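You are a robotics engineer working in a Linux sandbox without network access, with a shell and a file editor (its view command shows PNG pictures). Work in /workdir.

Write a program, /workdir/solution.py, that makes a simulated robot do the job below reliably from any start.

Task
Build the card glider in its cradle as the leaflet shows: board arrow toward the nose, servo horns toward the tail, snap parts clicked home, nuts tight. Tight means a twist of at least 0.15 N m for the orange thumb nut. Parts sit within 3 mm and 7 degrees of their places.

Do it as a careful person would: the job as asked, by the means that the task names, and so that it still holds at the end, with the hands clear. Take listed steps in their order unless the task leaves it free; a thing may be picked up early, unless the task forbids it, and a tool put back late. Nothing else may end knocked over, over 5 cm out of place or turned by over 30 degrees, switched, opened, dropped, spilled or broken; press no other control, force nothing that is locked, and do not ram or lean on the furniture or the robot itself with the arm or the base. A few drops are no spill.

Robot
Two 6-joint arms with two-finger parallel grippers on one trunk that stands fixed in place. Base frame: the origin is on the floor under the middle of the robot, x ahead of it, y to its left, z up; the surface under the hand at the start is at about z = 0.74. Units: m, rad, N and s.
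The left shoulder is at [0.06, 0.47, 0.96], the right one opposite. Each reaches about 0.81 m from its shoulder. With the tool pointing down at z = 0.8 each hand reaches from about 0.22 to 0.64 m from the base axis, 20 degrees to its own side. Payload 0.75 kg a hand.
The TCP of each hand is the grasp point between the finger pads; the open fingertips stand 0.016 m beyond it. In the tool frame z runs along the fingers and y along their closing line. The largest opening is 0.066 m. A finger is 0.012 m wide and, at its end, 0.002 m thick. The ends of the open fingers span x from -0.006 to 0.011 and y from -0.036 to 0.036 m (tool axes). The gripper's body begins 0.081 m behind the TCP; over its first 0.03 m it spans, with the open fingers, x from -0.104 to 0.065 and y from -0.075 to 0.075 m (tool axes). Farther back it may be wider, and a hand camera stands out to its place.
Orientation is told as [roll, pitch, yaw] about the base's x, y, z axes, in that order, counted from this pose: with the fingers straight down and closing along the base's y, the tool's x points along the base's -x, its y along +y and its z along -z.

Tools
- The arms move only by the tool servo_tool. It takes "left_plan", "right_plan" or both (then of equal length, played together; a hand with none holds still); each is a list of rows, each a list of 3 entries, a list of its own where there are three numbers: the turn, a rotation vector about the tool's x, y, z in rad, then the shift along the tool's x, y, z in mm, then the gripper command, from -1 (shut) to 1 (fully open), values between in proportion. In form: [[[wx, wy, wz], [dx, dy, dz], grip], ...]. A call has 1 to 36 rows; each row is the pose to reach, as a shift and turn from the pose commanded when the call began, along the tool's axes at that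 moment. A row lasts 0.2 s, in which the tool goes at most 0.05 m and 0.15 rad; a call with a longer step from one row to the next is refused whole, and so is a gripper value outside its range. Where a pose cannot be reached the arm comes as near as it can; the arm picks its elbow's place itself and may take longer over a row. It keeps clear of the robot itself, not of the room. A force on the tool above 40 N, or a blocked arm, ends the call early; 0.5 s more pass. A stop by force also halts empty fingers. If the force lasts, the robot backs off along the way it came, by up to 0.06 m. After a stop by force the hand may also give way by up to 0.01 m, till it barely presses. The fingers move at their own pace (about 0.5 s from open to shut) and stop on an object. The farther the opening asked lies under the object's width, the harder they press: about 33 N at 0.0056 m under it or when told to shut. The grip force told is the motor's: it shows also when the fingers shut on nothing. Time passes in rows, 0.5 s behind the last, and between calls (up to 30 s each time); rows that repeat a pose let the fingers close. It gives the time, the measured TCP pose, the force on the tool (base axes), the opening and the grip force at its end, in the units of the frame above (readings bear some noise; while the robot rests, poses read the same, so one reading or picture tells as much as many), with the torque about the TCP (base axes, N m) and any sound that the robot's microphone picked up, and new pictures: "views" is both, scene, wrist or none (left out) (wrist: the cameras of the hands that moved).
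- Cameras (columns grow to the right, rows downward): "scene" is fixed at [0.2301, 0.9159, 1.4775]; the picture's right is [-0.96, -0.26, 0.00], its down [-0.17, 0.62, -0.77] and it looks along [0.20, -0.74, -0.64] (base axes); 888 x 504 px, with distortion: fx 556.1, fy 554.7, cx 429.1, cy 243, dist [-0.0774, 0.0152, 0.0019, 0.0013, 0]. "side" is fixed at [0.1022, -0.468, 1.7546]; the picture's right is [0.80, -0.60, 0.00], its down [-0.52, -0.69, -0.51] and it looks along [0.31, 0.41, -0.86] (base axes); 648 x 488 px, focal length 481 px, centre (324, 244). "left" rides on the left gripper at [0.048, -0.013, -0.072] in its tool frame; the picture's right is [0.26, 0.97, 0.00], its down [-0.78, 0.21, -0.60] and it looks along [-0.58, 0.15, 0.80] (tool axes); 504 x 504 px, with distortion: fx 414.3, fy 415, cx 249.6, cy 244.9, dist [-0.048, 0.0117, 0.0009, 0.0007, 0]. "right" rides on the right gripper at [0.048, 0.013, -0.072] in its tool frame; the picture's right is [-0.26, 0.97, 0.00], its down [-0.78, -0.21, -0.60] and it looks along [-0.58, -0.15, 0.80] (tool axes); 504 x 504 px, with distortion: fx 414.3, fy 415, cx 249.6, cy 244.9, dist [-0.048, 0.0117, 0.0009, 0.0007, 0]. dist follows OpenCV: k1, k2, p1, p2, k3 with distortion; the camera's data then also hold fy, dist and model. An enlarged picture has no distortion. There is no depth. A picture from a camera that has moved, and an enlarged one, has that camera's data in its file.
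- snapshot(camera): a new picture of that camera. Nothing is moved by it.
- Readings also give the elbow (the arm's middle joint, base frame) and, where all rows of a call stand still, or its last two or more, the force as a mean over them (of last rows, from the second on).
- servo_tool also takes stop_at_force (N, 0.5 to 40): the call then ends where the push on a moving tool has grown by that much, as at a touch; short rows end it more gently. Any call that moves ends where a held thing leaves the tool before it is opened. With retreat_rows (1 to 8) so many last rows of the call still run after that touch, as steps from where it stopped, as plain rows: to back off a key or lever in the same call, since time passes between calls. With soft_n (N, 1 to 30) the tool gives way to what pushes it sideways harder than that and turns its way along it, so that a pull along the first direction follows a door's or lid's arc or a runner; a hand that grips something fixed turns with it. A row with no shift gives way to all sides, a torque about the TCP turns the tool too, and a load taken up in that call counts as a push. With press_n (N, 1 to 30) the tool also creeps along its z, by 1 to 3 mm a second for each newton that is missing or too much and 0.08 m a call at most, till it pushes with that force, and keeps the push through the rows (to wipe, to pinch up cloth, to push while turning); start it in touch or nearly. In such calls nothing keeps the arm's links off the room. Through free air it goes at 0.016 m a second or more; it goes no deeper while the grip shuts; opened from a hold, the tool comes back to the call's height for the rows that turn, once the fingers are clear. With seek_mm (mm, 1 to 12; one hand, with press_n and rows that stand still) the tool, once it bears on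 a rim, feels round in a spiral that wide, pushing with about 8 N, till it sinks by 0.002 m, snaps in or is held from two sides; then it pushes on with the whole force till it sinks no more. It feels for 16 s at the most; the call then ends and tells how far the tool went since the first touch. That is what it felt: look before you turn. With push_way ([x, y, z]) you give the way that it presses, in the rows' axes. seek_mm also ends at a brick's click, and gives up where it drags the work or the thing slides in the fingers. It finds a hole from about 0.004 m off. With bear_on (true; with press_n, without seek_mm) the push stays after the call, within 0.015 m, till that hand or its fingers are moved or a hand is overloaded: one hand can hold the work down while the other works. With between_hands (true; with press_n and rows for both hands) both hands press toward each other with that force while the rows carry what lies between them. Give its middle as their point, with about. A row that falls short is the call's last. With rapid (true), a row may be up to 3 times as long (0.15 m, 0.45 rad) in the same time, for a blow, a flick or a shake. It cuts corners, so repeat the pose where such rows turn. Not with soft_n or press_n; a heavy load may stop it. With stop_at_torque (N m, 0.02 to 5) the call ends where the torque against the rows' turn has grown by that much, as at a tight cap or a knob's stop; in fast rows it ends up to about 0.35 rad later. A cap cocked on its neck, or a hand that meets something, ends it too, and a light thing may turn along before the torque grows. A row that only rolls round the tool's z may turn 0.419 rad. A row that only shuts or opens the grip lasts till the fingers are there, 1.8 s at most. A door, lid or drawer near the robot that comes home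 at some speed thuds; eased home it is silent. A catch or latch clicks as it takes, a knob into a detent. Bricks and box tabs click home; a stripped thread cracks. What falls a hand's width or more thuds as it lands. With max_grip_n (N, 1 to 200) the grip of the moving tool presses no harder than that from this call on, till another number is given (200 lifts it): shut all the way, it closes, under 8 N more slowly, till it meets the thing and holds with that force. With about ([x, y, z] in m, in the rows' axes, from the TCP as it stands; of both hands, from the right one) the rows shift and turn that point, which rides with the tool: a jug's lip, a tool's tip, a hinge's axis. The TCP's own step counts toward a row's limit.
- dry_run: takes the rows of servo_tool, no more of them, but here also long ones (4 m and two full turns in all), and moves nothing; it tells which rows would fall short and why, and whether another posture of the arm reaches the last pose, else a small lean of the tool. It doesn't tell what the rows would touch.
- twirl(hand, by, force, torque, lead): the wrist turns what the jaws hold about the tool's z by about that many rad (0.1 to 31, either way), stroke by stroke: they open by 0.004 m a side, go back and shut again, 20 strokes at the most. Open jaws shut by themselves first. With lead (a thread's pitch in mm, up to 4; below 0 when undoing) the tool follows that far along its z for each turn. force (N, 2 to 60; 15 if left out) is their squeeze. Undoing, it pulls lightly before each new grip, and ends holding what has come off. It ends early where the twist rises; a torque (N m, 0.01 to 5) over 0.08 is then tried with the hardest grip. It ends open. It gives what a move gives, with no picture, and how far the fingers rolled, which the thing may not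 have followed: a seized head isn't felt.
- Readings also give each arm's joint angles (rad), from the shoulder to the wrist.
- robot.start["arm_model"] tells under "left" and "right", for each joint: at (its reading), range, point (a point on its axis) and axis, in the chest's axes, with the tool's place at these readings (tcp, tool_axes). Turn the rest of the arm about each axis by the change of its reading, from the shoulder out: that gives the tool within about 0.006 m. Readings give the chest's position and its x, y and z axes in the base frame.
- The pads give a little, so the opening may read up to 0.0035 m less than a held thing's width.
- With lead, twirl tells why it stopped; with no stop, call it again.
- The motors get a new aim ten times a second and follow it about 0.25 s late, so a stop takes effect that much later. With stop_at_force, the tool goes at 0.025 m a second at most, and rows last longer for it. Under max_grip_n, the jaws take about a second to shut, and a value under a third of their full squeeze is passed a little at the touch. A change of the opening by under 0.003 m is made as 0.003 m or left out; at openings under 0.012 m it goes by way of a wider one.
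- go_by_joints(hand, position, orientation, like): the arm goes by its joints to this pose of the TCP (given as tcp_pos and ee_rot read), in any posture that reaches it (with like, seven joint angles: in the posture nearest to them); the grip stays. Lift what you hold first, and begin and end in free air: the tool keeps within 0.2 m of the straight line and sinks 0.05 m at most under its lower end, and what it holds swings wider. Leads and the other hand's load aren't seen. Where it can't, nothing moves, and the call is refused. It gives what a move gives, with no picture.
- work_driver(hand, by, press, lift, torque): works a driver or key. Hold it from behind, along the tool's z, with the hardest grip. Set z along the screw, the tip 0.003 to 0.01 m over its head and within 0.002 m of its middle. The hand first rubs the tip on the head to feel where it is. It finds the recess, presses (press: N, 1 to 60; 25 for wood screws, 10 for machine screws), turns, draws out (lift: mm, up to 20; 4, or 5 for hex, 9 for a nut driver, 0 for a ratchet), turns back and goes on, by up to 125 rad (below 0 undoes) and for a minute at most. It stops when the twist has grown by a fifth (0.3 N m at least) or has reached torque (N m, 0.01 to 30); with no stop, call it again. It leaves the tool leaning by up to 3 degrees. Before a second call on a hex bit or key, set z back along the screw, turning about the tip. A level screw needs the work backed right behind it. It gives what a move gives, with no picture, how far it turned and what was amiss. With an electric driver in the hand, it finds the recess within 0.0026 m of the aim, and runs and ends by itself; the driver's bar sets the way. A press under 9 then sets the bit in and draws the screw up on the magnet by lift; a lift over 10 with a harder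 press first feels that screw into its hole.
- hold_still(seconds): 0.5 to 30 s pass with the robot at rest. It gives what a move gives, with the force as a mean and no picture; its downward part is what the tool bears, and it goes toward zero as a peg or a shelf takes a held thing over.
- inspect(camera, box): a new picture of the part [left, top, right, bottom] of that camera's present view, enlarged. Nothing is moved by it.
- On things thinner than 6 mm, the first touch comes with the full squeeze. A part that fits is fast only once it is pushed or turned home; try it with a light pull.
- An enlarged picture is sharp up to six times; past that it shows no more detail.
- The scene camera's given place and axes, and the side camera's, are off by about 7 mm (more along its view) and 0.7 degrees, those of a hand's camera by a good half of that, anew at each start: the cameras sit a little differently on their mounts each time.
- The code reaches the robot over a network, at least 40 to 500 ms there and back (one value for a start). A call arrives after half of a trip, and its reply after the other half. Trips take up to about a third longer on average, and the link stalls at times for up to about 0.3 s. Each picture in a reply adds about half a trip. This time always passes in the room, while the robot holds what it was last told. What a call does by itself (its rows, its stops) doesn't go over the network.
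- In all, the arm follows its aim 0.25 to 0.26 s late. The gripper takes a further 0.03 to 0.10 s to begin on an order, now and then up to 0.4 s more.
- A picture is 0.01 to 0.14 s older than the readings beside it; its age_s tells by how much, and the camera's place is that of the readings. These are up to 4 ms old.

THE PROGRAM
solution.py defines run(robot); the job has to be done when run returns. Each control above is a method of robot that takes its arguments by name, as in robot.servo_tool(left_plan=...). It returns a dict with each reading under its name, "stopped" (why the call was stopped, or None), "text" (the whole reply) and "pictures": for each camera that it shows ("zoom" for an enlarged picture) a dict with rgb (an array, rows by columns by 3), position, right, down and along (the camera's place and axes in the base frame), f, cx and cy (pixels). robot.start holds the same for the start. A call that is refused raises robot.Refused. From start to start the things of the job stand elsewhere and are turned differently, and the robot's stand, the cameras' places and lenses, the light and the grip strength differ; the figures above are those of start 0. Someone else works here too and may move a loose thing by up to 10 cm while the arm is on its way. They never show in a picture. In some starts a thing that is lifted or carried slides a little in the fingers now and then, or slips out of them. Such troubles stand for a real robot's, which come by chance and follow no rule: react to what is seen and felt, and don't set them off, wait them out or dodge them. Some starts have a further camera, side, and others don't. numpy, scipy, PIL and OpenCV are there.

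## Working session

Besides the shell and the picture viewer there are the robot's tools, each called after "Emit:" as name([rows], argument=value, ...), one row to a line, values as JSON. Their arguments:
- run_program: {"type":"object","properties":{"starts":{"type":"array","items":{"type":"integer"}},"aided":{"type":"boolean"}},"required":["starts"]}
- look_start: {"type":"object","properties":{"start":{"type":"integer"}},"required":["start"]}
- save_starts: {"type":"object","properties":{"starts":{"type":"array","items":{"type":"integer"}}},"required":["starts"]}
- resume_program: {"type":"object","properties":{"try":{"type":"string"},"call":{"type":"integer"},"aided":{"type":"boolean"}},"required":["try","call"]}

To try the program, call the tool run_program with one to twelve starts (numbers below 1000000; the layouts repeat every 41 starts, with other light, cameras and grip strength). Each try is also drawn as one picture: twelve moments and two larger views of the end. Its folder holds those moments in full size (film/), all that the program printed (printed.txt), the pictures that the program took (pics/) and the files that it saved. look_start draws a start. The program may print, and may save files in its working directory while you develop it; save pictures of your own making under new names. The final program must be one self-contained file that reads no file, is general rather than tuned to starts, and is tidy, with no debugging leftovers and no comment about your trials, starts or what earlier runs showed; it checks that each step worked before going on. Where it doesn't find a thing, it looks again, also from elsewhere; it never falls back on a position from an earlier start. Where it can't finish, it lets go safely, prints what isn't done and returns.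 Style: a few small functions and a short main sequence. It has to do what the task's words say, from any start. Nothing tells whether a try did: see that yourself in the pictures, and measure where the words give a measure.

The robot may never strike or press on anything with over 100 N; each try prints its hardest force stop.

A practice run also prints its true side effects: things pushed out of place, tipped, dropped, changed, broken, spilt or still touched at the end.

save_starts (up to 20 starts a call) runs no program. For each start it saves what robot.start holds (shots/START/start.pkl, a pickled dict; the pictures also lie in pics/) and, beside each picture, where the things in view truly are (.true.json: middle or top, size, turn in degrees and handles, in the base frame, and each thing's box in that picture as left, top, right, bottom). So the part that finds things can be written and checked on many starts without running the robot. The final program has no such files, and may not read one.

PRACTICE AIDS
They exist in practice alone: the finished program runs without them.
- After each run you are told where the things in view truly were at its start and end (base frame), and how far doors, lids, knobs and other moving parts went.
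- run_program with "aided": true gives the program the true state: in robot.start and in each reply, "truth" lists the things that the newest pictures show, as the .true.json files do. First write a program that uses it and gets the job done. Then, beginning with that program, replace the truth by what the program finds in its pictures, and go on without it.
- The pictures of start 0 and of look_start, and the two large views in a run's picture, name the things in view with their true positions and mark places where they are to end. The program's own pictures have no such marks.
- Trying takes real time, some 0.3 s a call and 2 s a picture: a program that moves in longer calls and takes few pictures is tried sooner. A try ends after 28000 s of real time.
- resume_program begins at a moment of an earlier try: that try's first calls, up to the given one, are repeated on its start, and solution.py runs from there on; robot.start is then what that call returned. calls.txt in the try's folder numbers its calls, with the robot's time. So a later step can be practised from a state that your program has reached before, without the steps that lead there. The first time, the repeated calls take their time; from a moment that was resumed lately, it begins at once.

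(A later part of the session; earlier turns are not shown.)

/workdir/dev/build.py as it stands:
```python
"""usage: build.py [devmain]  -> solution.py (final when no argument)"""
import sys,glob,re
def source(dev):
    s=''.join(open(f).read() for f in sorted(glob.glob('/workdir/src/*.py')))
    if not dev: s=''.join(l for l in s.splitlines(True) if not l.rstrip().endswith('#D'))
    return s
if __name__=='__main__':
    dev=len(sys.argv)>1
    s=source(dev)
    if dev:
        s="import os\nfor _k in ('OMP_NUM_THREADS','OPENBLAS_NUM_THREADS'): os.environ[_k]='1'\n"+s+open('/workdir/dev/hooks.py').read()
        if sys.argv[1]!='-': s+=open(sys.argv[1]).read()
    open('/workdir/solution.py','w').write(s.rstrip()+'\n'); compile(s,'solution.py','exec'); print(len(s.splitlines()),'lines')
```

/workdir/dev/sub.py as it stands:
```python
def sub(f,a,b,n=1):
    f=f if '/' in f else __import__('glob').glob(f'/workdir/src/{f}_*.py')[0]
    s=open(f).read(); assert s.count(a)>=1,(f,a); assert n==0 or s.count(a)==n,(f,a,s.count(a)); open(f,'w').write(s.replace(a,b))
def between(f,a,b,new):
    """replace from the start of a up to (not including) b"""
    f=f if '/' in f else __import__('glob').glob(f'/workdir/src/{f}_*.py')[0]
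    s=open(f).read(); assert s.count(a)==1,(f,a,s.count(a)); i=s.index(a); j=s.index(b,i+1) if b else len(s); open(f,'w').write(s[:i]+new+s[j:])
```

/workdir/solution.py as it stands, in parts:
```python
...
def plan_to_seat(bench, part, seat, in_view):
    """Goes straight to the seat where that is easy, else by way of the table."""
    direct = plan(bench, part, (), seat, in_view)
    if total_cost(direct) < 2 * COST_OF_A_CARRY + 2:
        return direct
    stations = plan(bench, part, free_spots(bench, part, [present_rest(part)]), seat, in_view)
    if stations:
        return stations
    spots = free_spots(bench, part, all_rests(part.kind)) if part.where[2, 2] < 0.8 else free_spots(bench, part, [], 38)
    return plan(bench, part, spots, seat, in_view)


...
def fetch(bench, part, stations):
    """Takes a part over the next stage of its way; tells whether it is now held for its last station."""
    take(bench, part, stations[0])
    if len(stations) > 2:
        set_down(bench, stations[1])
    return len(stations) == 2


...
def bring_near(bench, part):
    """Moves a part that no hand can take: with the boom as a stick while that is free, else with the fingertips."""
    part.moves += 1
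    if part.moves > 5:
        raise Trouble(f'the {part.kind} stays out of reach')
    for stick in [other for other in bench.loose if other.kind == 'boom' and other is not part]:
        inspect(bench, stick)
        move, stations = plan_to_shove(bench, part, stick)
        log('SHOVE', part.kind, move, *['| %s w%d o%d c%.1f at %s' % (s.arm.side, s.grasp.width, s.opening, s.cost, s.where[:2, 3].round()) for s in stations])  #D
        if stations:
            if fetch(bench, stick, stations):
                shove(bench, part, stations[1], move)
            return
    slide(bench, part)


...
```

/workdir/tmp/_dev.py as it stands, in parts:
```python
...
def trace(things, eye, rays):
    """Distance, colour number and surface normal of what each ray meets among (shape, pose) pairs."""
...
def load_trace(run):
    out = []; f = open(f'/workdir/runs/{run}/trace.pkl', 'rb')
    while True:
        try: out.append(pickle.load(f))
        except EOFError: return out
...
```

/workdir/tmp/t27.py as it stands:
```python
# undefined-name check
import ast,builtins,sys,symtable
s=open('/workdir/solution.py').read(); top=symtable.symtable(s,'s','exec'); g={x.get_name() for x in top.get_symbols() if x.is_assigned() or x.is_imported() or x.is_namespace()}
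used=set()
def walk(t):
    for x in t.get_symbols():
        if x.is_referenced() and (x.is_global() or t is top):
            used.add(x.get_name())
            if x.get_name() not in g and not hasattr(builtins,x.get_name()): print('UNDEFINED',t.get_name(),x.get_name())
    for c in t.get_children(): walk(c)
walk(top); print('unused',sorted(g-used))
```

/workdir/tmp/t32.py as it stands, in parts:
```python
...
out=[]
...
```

```bash
cd /workdir && sed -n 1,110p src/07_move.py; grep -n "JOINT_LOW" src/*.py; cat > tmp/t68.py <<'E'
from env import *
import glob,os
for d in sorted(glob.glob('/workdir/runs/02[3-9]_*')+glob.glob('/workdir/runs/03*')):
    if not os.path.exists(d+'/trace.pkl'): continue
    tr=load_trace(os.path.basename(d))
    if not tr: continue
    e=np.array([t['aims'][-1][2] for t in tr]); low=[(t['call'],t['side'][0],round(float(t['aims'][-1][2]),2)) for t in tr if t['aims'][-1][2]<0.53]
    print(os.path.basename(d),int(d.split('start')[1])%41,len(tr),'min %.2f'%e.min(),low[:8])
E
timeout 200 dev/py tmp/t68.py
```

```text
# ---------------------------------------------------------------- getting about


def hand_room(things, tool, opening):
    """By how much (mm) the hand stays clear of the things and the table, beyond the room that it should keep."""
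    points, margins = hand_points(round(opening))
    points = carry(tool, points)
    return (np.minimum(clearance(things, points), points[:, 2] - TABLE_Z) - margins).min()


def arm_room(things, arm, joints):
    """The same for the hand, the forearm and what is held."""
    tool = arm.tool_at(joints)
    elbow = (pose(arm.shoulder) @ spin(z=joints[0]) @ spin(y=joints[1] + ELBOW_OFFSET) @ shift(z=UPPER_ARM))[:3, 3]
    forearm = np.linspace(elbow, carry(tool, (0, 0, -HAND)), 10)
    rooms = [hand_room(things, tool, arm.opening), clearance(things[1:] or things, forearm).min() - 50]
    if arm.held:
        points = carry(tool @ arm.in_hand, arm.held.shape.points)
        rooms.append(min(clearance(things, points).min(), points[:, 2].min() - TABLE_Z))
    return min(rooms)


def way_out(things, arm, joints, length):
    """The joint angles at the end of the roomiest straight way this long, about upward or back along the fingers."""
    tool = arm.tool_at(joints)
    slanted = [turn((0, 0, heading * DEG)) @ (slope, 0, 1) for slope in (0.35, 1) for heading in range(0, 360, 45)]
    goals = [pose(length * way) @ tool for way in unit(np.array([(0, 0, 1), -tool[:3, 2], *slanted]))]

    def tightness(end):
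        return sum(np.exp(-arm_room(things, arm, between) / 6) for between in np.linspace(joints, end, 6)[1:])

    return min((arm.joints_for(goal) for goal in goals if arm.strain(goal) < np.inf), key=tightness, default=joints)


def raised(arm, joints, rise):
    wrist = carry(forward(arm.shoulder, joints), (0, 0, -HAND)) - arm.shoulder
    angle = min(rise / norm(wrist[:2]), joints[1] - JOINT_LOW[1])
    return np.clip(joints + (0, -angle, 0, 0, angle, 0), np.minimum(joints, JOINT_LOW), np.maximum(joints, JOINT_HIGH))


def travel(bench, arm, goal):
    """Takes a hand to a goal, with the other one out of its way."""
    if arm.joints_for(goal)[2] < JOINT_LOW[2] - 0.15:
        raise Trouble(f'the {arm.side} arm does not reach so far')
    for other in bench.arms:
        if other is not arm and not other.parked:
            park(bench, other)
    arm.parked = False
    swing(bench, arm, arm.joints_for(goal))


def swing(bench, arm, goal):
    """Brings the hand into the open, lifts it as far as needed, swings it over, and lowers it to these joint angles."""
    things, paths = bench.things(), []
    start, end = (joints if arm_room(things, arm, joints) > 15 else way_out(things, arm, joints, 50)
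                  for joints in (arm.joints, goal))
    hub = arm.joints_for(shift(330, 330 * arm.sign, 1000) @ DOWN)
    hub[5] = (start[5] + end[5]) / 2
    wanted = min(arm_room(things, arm, start) - 2, arm_room(things, arm, end) - 2, 20)
    for by_hub, rise in [(False, 0), (False, 35), (False, 70), (False, 120), (True, 40), (True, 120),
                         (False, 220), (True, 220)]:
        path = [start, raised(arm, start, rise), *[hub] * by_hub, raised(arm, end, rise), end]
        room = min(arm_room(things, arm, joints) for a, b in zip(path, path[1:])
                   for joints in np.linspace(a, b, int(abs((b - a) * (30, 30, 30, 12, 12, 8)).max()) + 2))
        paths.append((room, [arm.joints, *path, goal]))
        if room > wanted:
            break
    room, path = max(paths, key=lambda entry: entry[0])
    log('swing', arm.side, by_hub, rise, 'room', room, 'wanted', wanted, 'out', start is not arm.joints, end is not goal)  #D
    if room < min(wanted, 2):
        raise Trouble(f'no clear way for the {arm.side} arm')
    arm.follow([b for a, b in zip(path, path[1:]) if norm(b - a) > 0.001] or [goal])


def park(bench, arm):
    swing(bench, arm, arm.joints_for(shift(300, 520 * arm.sign, 1000) @ DOWN))
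    arm.parked = True


def hidden(bench, part, eye):
    """The share of a part that other things hide from this eye."""
    rays = carry(part.where, part.shape.outline) - eye
    return (trace(bench.things(part), eye, unit(rays))[0] < norm(rays, axis=1) - 2).mean()


def view(bench, arms, target, distance, side=0.0, roll=0.0, part=None):
    """Takes a picture of a point with one of these arms, from about this far and from `side` degrees off the arm's
    own direction. A part that lies there is kept in plain sight, a little above the picture's middle."""
    poses, things, best = [], bench.things(), (np.inf, None, None)
    for arm, aside, slant, scale in itertools.product(arms, (0, 20, -20, 45, -45, 90, -90), range(-30, 51, 10),
                                                      (1, 1.25, 0.8)):
        way = np.array(target) - arm.shoulder
        aimed = pose(target) @ spin(z=np.arctan2(way[1], way[0]) + (side + aside) * DEG) @ spin(y=-slant * DEG) @ DOWN
        camera = aimed @ spin(z=(90 + roll) * DEG) @ shift(z=-distance * scale) @ spin(x=-10 * DEG if part else 0)
        tool = camera @ inv(arm.mount())
        price = arm.strain(tool) + abs(aside) / 40 + abs(slant - 12) / 20 + 6 * abs(scale - 1) + norm(way) / 60
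        poses.append((price, arm, tool))
    for price, arm, tool in sorted(poses, key=lambda entry: entry[0]):
        if price < best[0] and arm_room(things, arm, arm.joints_for(tool)) > 30:
            price += 8 * hidden(bench, part, (tool @ arm.mount())[:3, 3]) if part else 0
            best = min(best, (price, arm, tool), key=lambda entry: entry[0])
    if best[1] is None:
        raise Trouble('a hand camera cannot be brought to where it has to look')
    travel(bench, *best[1:])
    return best[1].look()


def find_cradle(bench, arm):
    """Looks along the table until the cradle is seen."""
    for along in (0, -160, 160, -320, 320):
src/05_arm.py:5:JOINT_LOW = np.array([-2.6, -1.6, 0.65, -1.7, 0.29, -2.95])
src/05_arm.py:137:        slack = np.minimum(joints - JOINT_LOW, JOINT_HIGH - joints)
src/07_move.py:37:    angle = min(rise / norm(wrist[:2]), joints[1] - JOINT_LOW[1])
src/07_move.py:38:    return np.clip(joints + (0, -angle, 0, 0, angle, 0), np.minimum(joints, JOINT_LOW), np.maximum(joints, JOINT_HIGH))
src/07_move.py:43:    if arm.joints_for(goal)[2] < JOINT_LOW[2] - 0.15:
023_start0 0 809 min 0.61 []
023_start1 1 371 min 0.90 []
023_start2 2 1007 min 0.80 []
023_start3 3 789 min 0.76 []
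023_start4 4 407 min 0.80 []
023_start5 5 1296 min 0.72 []
024_start0 0 505 min 0.63 []
024_start11 11 546 min 0.73 []
024_start12 12 662 min 0.64 []
024_start20 20 757 min 0.73 []
024_start21 21 316 min 0.58 []
024_start27 27 221 min 0.73 []
024_start30 30 602 min 0.92 []
024_start31 31 460 min 0.64 []
024_start33 33 327 min 0.71 []
024_start36 36 171 min 0.66 []
024_start5 5 855 min 0.87 []
024_start8 8 338 min 0.42 [(62, 'r', 0.42), (63, 'r', 0.42), (64, 'r', 0.47), (65, 'r', 0.47), (66, 'r', 0.47), (67, 'r', 0.47), (68, 'r', 0.47), (69, 'r', 0.47)]
025_start0 0 1497 min 0.67 []
025_start1 1 1174 min 0.65 []
025_start10 10 1130 min 0.69 []
025_start11 11 1166 min 0.65 []
025_start13 13 1369 min 0.65 []
025_start3 3 1494 min 0.66 []
025_start4 4 1318 min 0.68 []
025_start5 5 1138 min 0.63 []
025_start6 6 1434 min 0.65 []
025_start7 7 493 min 0.77 []
025_start8 8 1776 min 0.19 [(201, 'r', 0.19), (202, 'r', 0.19)]
025_start9 9 1289 min 0.66 []
026_start12 12 1412 min 0.66 []
026_start14 14 1782 min 0.67 []
026_start15 15 1567 min 0.65 []
026_start16 16 1262 min 0.65 []
026_start17 17 1240 min 0.66 []
026_start18 18 1328 min 0.64 []
026_start19 19 1314 min 0.70 []
026_start2 2 1059 min 0.79 []
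026_start20 20 1305 min 0.64 []
026_start21 21 1145 min 0.69 []
026_start22 22 1328 min 0.70 []
026_start7 7 498 min 0.55 []
027_start7 7 281 min 0.53 []
028_start64 23 54 min 1.09 []
028_start65 24 1402 min 0.68 []
028_start66 25 1624 min 0.68 []
028_start67 26 292 min 0.81 []
028_start68 27 1883 min 0.66 []
028_start69 28 1346 min 0.69 []
028_start70 29 1551 min 0.65 []
028_start71 30 1226 min 0.85 []
028_start72 31 1097 min 0.64 []
028_start73 32 1635 min 0.65 []
028_start74 33 1298 min 0.73 []
028_start75 34 1171 min 0.72 []
029_start101 19 1014 min 0.70 []
029_start103 21 1206 min 0.71 []
029_start104 22 1170 min 0.69 []
029_start105 23 1242 min 0.72 []
029_start108 26 268 min 0.55 []
029_start76 35 1463 min 0.63 []
029_start77 36 1115 min 0.65 []
029_start78 37 1599 min 0.65 []
029_start79 38 1287 min 0.64 []
029_start80 39 1325 min 0.67 []
029_start91 9 1286 min 0.65 []
029_start92 10 1046 min 0.78 []
030_start110 28 1164 min 0.77 []
030_start112 30 1224 min 0.86 []
030_start119 37 1354 min 0.63 []
030_start149 26 1526 min 0.66 []
032_start48 7 183 min 0.64 []
032_start7 7 179 min 0.70 []
032_start89 7 188 min 0.70 []
```

```bash
cd /workdir && sed -n '/PLAN battery/,/CHECKPOINT boom/p' runs/025_start8/log.txt | cut -c1-230 | head -90; cat runs/031_start484136/printed.txt; sed -n '/^def put_in/,/^def check_seated/p' src/09_work.py
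```

```text
 168 p043   422s PLAN battery | right w30 o51 c5.7 lean 32 at [ 665. -264.] | right w30 o33 c2.7 lean 30 at [460.   9.]
 168 p043   422s swing right False 0 room 39.50 wanted 20 out False False
 170 p044   431s again battery 0.81 [0.65 -0.31 -0.64 | 0.01 -0.07 0.15]
 172 p045   434s again battery 0.82 [-0.24 0.10 -0.06 | 0.12 0.05 0.01]
 173 p045   436s    close 14 [-1.16 -1.20 1.13 | -0.13 -0.24 0.06] [-20.3, -4.0, 4.9]
 174 p045   438s    close 14 [1.83 -0.04 0.81 | 0.07 -0.46 -0.32] [-18.5, -2.6, 4.2]
 175 p045   439s    close 14 [2.03 0.05 0.91 | 0.07 -0.46 -0.33] [-14.5, -1.9, 3.5]
 176 p045   441s    close 14 [0.47 0.87 1.78 | 0.10 0.00 0.14] [-22.5, -3.8, 2.8]
 177 p045   442s    close 0 [0.25 -0.93 -0.13 | -0.22 -0.16 0.26] [-17.1, -3.9, 4.6]
 178 p045   444s shut 31.00 30 [0.85 -0.17 -0.31 | -0.02 0.16 -0.34]
 180 p046   447s held battery 0.29 298 [-0.07 -1.50 -0.99 | 0.92 -1.61 1.07]
 180 p046   447s held battery 0.37 309 [1.24 -0.73 -2.96 | 3.58 1.87 2.75]
 180 p046   447s held battery 0.77 299 [0.56 -0.73 -2.03 | 11.15 0.63 -1.60]
 180 p046   447s swing right False 35 room 27.98 wanted 20 out False True
 181 p046   450s    >> servo_tool stopped in row 5 (right hand): the held thing left the tool; the commanded pose is now the measured one 
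 182 p046   451s TROUBLE the battery slipped in the fingers
 182 p046   451s CHECKPOINT trouble real 1014 cpu 147
 183 p046   453s swing right False 0 room 50.00 wanted 20 out False False
 185 p047   457s   blob blue [232.37 276.09] 2169.09 [('battery', 0.75)]
 185 p047   457s swing right False 0 room 50.00 wanted 20 out False False
 187 p048   462s lettering [0.82 0.  ]
 187 p048   462s closely battery 0.80 level [0.8 0.8 0.8 0.8] lean [0.8 0.8 0.8 0.8] [0.05 0.05 -0.99 | -0.28 0.25 -0.11] up [-0. -0.  1.] truth [-2.21 -5.17 -0.57 -0.55  0.21]
 187 p048   462s PLAN battery | right w30 o51 c6.1 lean 26 at [ 673. -252.] | right w30 o33 c3.1 lean 23 at [460.   9.]
 187 p048   462s swing right False 0 room 40.98 wanted 20 out False False
 189 p049   474s again battery 0.75 [0.50 0.63 -0.72 | 0.34 -0.79 0.19]
 191 p050   476s again battery 0.76 [-0.06 -0.19 0.11 | 0.08 0.31 -0.04]
 192 p050   479s    close 14 [-0.14 -1.16 1.22 | -0.14 -0.09 0.25] [-22.0, -4.6, 3.2]
 193 p050   480s    close 14 [0.76 -0.65 1.33 | -0.09 -0.21 -0.14] [-7.3, -1.6, 3.1]
 194 p050   482s    close 0 [-0.46 -0.50 0.65 | -0.29 0.07 -0.20] [-20.8, -5.5, 4.4]
 195 p050   483s shut 30.40 30 [-0.11 -0.28 -0.90 | 0.01 -0.33 0.14]
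 197 p051   486s held battery 0.44 288 [1.47 -0.51 0.84 | -2.97 -0.70 0.88]
 197 p051   486s held battery 0.51 288 [1.59 -0.25 0.57 | -4.69 -0.55 0.27]
 197 p051   486s held battery 0.75 273 [1.69 0.53 0.23 | -10.80 -0.01 -2.11]
 197 p051   486s swing right False 35 room 31.84 wanted 20 out False True
 200 p051   498s    >> servo_tool stopped in row 6 (right hand): the force on the tool passed its limit at 40 N (the readings are from after the stop); the commanded pose is now the measured one 
 201 p051   499s TROUBLE the right arm was stopped on its way
 201 p051   499s CHECKPOINT trouble real 1105 cpu 160
 202 p051   501s swing right False 70 room 27.03 wanted 20 out False False
 205 p051   512s    down [1.76 -0.33 7.08 | 0.15 -0.31 -0.04] [-5.4, -6.2, 3.8]
 206 p051   513s    down [0.88 1.42 5.24 | 0.32 -0.53 0.03] [-3.5, -4.1, 3.7]
 207 p051   515s    down [-0.52 0.39 1.92 | -0.06 -0.09 0.05] [-10.0, -10.3, 1.1]
 208 p051   516s    down [-0.45 0.07 0.54 | -0.12 -0.03 0.08] [-6.2, -7.3, 3.7]
 209 p051   518s    down [-0.48 0.70 -0.36 | -0.06 0.02 -0.06] [-10.8, -12.2, 7.1]
 212 p051   522s swing right False 0 room 30.32 wanted 20 out False False
 214 p052   526s cradle right 0.71 914 [0.89 0.39 0.30 | -0.10 0.04 -0.12] prior 1.91
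 214 p052   526s lettering [1.19 0.  ]
 214 p052   526s closely battery 0.70 level [0.7  0.7  0.71 0.7 ] lean [0.7 0.7 0.7 0.7] [0.42 -0.31 0.21 | -0.18 -0.35 0.03] up [ 0.01 -0.    1.  ] truth [-0.2  -1.94  0.21  0.03  0.39]
 214 p052   526s again right wing 0.00 [-290.69 221.05 -737.67 | 0.25 0.26 -11.71]
 214 p052   526s PLAN battery | left w30 o44 c1.0 lean 23 at [350. -59.] | left w30 o33 c1.8 lean 23 at [460.   9.]
 214 p052   526s swing right False 0 room 42.49 wanted 20 out False False
 215 p052   534s swing left False 0 room 23.28 wanted 20 out False False
 218 p053   541s again battery 0.73 [1.46 0.53 -0.87 | -0.05 -0.36 0.03]
 220 p054   544s again battery 0.73 [-0.21 0.05 -0.24 | 0.11 0.20 -0.09]
 221 p054   547s    close 14 [-0.58 -4.53 5.73 | -0.82 -0.41 -0.05] [-0.8, 1.4, 3.9]
 222 p054   548s    close 14 [-0.86 -3.12 4.09 | -0.45 -0.31 0.10] [-3.6, 11.2, 2.3]
 223 p054   550s    close 14 [-0.92 -0.47 1.93 | 0.20 -0.15 0.07] [-5.1, 11.9, 3.7]
 224 p054   551s    close 14 [-0.82 -0.48 1.83 | 0.20 -0.15 0.07] [-4.8, 9.8, 3.9]
 225 p054   552s    close 0 [-0.81 -2.96 3.46 | -0.43 -0.13 0.13] [-5.4, 12.0, 4.6]
 226 p054   554s    close 0 [-0.31 -2.51 -0.43 | -0.15 -0.19 -0.35] [-8.4, 18.7, 3.2]
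 227 p054   555s    close 0 [-0.00 -2.41 -0.53 | -0.15 -0.19 -0.35] [-4.7, 9.2, 3.1]
 228 p054   557s    close 0 [-0.25 -0.76 -0.75 | 0.27 -0.14 -0.06] [-5.8, 16.2, 3.6]
 229 p054   558s shut 29.10 30 [-0.56 0.82 0.60 | 0.22 0.15 0.16]
 231 p055   561s held battery 0.69 316 [0.01 -0.03 -0.00 | 0.56 -0.19 0.33]
 231 p055   561s swing left False 35 room 18.34 wanted 16.34 out False True
 233 p056   567s cradle left 0.62 377 [-0.15 0.19 0.32 | -0.30 0.24 -0.11] prior 1.80
 233 p056   567s base 0.70 398 [-0.00 -0.05 -0.01 | -0.33 0.13 0.11] shifted 0.70 [0.00 -0.06 -0.00 | -0.37 0.14 0.11]
 233 p056   567s held battery 0.54 316 [0.02 -0.03 0.07 | 0.26 0.23 0.07]
 233 p056   567s OFF [-1.34 -0.73 31.50 | 0.18 0.49 0.24]
 235 p057   571s cradle left 0.55 358 [-0.30 -0.06 0.39 | 0.25 0.23 0.01] prior 1.79
 235 p057   571s base 0.63 423 [-0.03 0.05 -0.03 | -0.06 0.16 0.08] shifted 0.63 [-0.03 0.05 -0.03 | -0.07 0.17 0.08]
 235 p057   571s held battery 0.45 316 [0.03 -0.06 -0.14 | 0.19 0.02 0.08]
 235 p057   571s OFF [-2.24 0.86 13.28 | 0.41 0.37 -0.06]
 235 p057   571s CHECKPOINT lined up real 1219 cpu 175
 235 p057   571s    lower [-0.94 -2.25 13.28 | -0.37 0.41 -0.06] lead -10 [0.7, -1.6, 3.9]
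 236 p057   575s    lower [-0.83 -1.43 8.95 | -0.18 0.07 0.06] lead -9 [-1.9, 4.0, 3.0]
 237 p057   576s    lower [-0.92 -1.28 8.65 | -0.08 0.07 0.10] lead -11 [-3.1, 4.6, 2.2]
 238 p057   578s    lower [-1.26 -0.89 7.92 | -0.07 0.19 -0.02] lead -10 [2.4, -3.6, 3.1]
 239 p057   579s    lower [-0.48 -0.13 7.96 | 0.19 0.00 -0.14] lead -11 [-3.5, 3.5, 2.4]
 240 p057   581s    lower [-0.69 0.11 6.95 | 0.30 0.06 -0.21] lead -10 [-6.6, 9.8, 3.5]
 241 p057   582s    lower [-0.62 0.23 5.13 | 0.36 0.11 -0.19] lead -11 [-9.0, 12.6, 4.3]
 242 p057   584s    lower [-0.82 0.82 3.12 | 0.57 0.16 -0.17] lead -13 [-8.9, 12.2, 3.4]
 243 p057   585s    lower [0.17 0.95 0.18 | 0.59 -0.12 0.36] lead -16 [-11.6, 14.7, 3.3]
 243 p057   585s HEIGHT battery 0.18
 247 p058   592s cradle left 0.56 864 [-0.58 -0.66 0.42 | 0.01 0.42 0.23] prior 1.78
 247 p058   592s base 0.60 830 [-0.06 -0.04 0.04 | -0.28 0.33 0.20] shifted 0.60 [-0.06 -0.04 0.04 | -0.30 0.35 0.21]
 247 p058   592s FINAL battery 0.43 0.49 [-0.24 -0.52 0.55 | -0.71 0.70 -0.16] [0.57 0.23 2.66 | 0.39 -1.47 -0.02]
 247 p058   592s CHECKPOINT boom real 1250 cpu 176
Trying again, since the receiver is not where it was.
Trying again, since the right arm was stopped on its way.
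The glider is built.
def put_in(bench, station, seat):
    """Brings the held part to its seat, puts it in and lets go."""
    arm, part = station.arm, station.arm.held
    (entry, mate, snaps, aside), floor = JOINS[part.kind], NUT_TRAVEL * (part.kind == 'nut')
    arm.tried.append(station.tool)
    travel(bench, arm, shift(z=entry + 25) @ station.where @ shift(x=aside) @ inv(arm.in_hand))
    for _ in range(3):
        target = take_aim(bench, arm, seat)
        arm.follow(arm.line(target @ shift(aside, 0, entry + 6) @ inv(arm.in_hand)), 0.4)
        target, arm.snapped = take_aim(bench, arm, seat), False
        point = carry(arm.in_hand, (mate, 0, 0))
        checkpoint(bench, 'lined up')  #D
        height = lower(arm, target @ inv(arm.in_hand), point, entry, floor)
        log('HEIGHT', part.kind, height)  #D
        if height < entry - 2 and snap_home(arm, point) if snaps else height < max(floor + 3, entry - 8):
            arm.relax()
            return let_go(arm, station.opening)
        take_aim(bench, arm, seat)  #D
        arm.follow(arm.line(target @ shift(0, 0, entry + 4) @ inv(arm.in_hand)), 0.3)
    raise Trouble(f'the {part.kind} does not go into its seat')


def check_seated(bench, arm, part, seat):
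```

```bash
cd /workdir && dev/py - <<'E'
from sub import *
sub('11','''    """Moves a part that no hand can take: with the boom as a stick while that is free, else with the fingertips."""''',
'''    """Moves a part that no hand can take, with the fingertips or with the loose boom as a stick. A boom that needs
    a change of grip for this is used only when the fingertips have not got it done."""''')
sub('11','''        if stations:
            if fetch(bench, stick, stations):''','''        if len(stations) == 2 or stations and part.moves > 2:
            if fetch(bench, stick, stations):''')
E
python dev/build.py && python tmp/t27.py; awk 'length>120' solution.py; cp solution.py tmp/final_v2.py; rm -rf tmp/src_v2; cp -r src tmp/src_v2
grep -nE "#D|DEV\b|log\(|checkpoint|open\(|truth|pickle|show\(" solution.py; diff tmp/final_v1.py solution.py | grep -c '^[<>]'
sed -n '/^def bring_near/,/^def do_step/p' solution.py
python - <<'E'
import random,glob
used={int(d.split('start')[1]) for d in glob.glob('/workdir/runs/*_start*')}|{int(d.split('/')[-1]) for d in glob.glob('/workdir/shots/*') if d.split('/')[-1].isdigit()}
r=random.SystemRandom(); out=[]
for lay in (7,13,8):
    out.append(lay+41*r.randrange(100,24000))
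while len(out)<12:
    s=r.randrange(1000,1000000)
    if s not in used and s%41 not in [o%41 for o in out]: out.append(s)
print(out,[o%41 for o in out],[o in used for o in out])
E
```

```text
2141 lines
unused ['run']
435:        red, green, blue = np.moveaxis(np.log(self.smooth + 6), 2, 0)
474:        agreement += weight * np.log((np.maximum(agreed, 0) + 0.3) / (counted + 1))
1567:    return np.log((high + 10) / (low + 10)) - 0.25
121
def bring_near(bench, part):
    """Moves a part that no hand can take, with the fingertips or with the loose boom as a stick. A boom that needs
    a change of grip for this is used only when the fingertips have not got it done."""
    part.moves += 1
    if part.moves > 5:
        raise Trouble(f'the {part.kind} stays out of reach')
    for stick in [other for other in bench.loose if other.kind == 'boom' and other is not part]:
        inspect(bench, stick)
        move, stations = plan_to_shove(bench, part, stick)
        if len(stations) == 2 or stations and part.moves > 2:
            if fetch(bench, stick, stations):
                shove(bench, part, stations[1], move)
            return
    slide(bench, part)


def install(bench, kind, place):
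    """Brings a part to its seat, if need be by way of the table."""
    for _ in range(8):
        part, stations = choose(bench, kind, shift(*place))
        if not stations:
            bring_near(bench, part)
            continue
        seat = inv(bench.cradle) @ stations[-1].where
        if fetch(bench, part, stations):
            put_in(bench, stations[1], seat)
            return check_seated(bench, stations[1].arm, part, seat)
    raise Trouble(f'the {kind} cannot be brought to its seat')


def do_step(bench, number):
[468924, 422846, 401234, 515047, 794886, 818347, 395818, 760892, 598940, 979806, 262784, 445163] [7, 13, 8, 5, 19, 28, 4, 14, 12, 29, 15, 26] [False, False, False, False, False, False, False, False, False, False, False, False]
```

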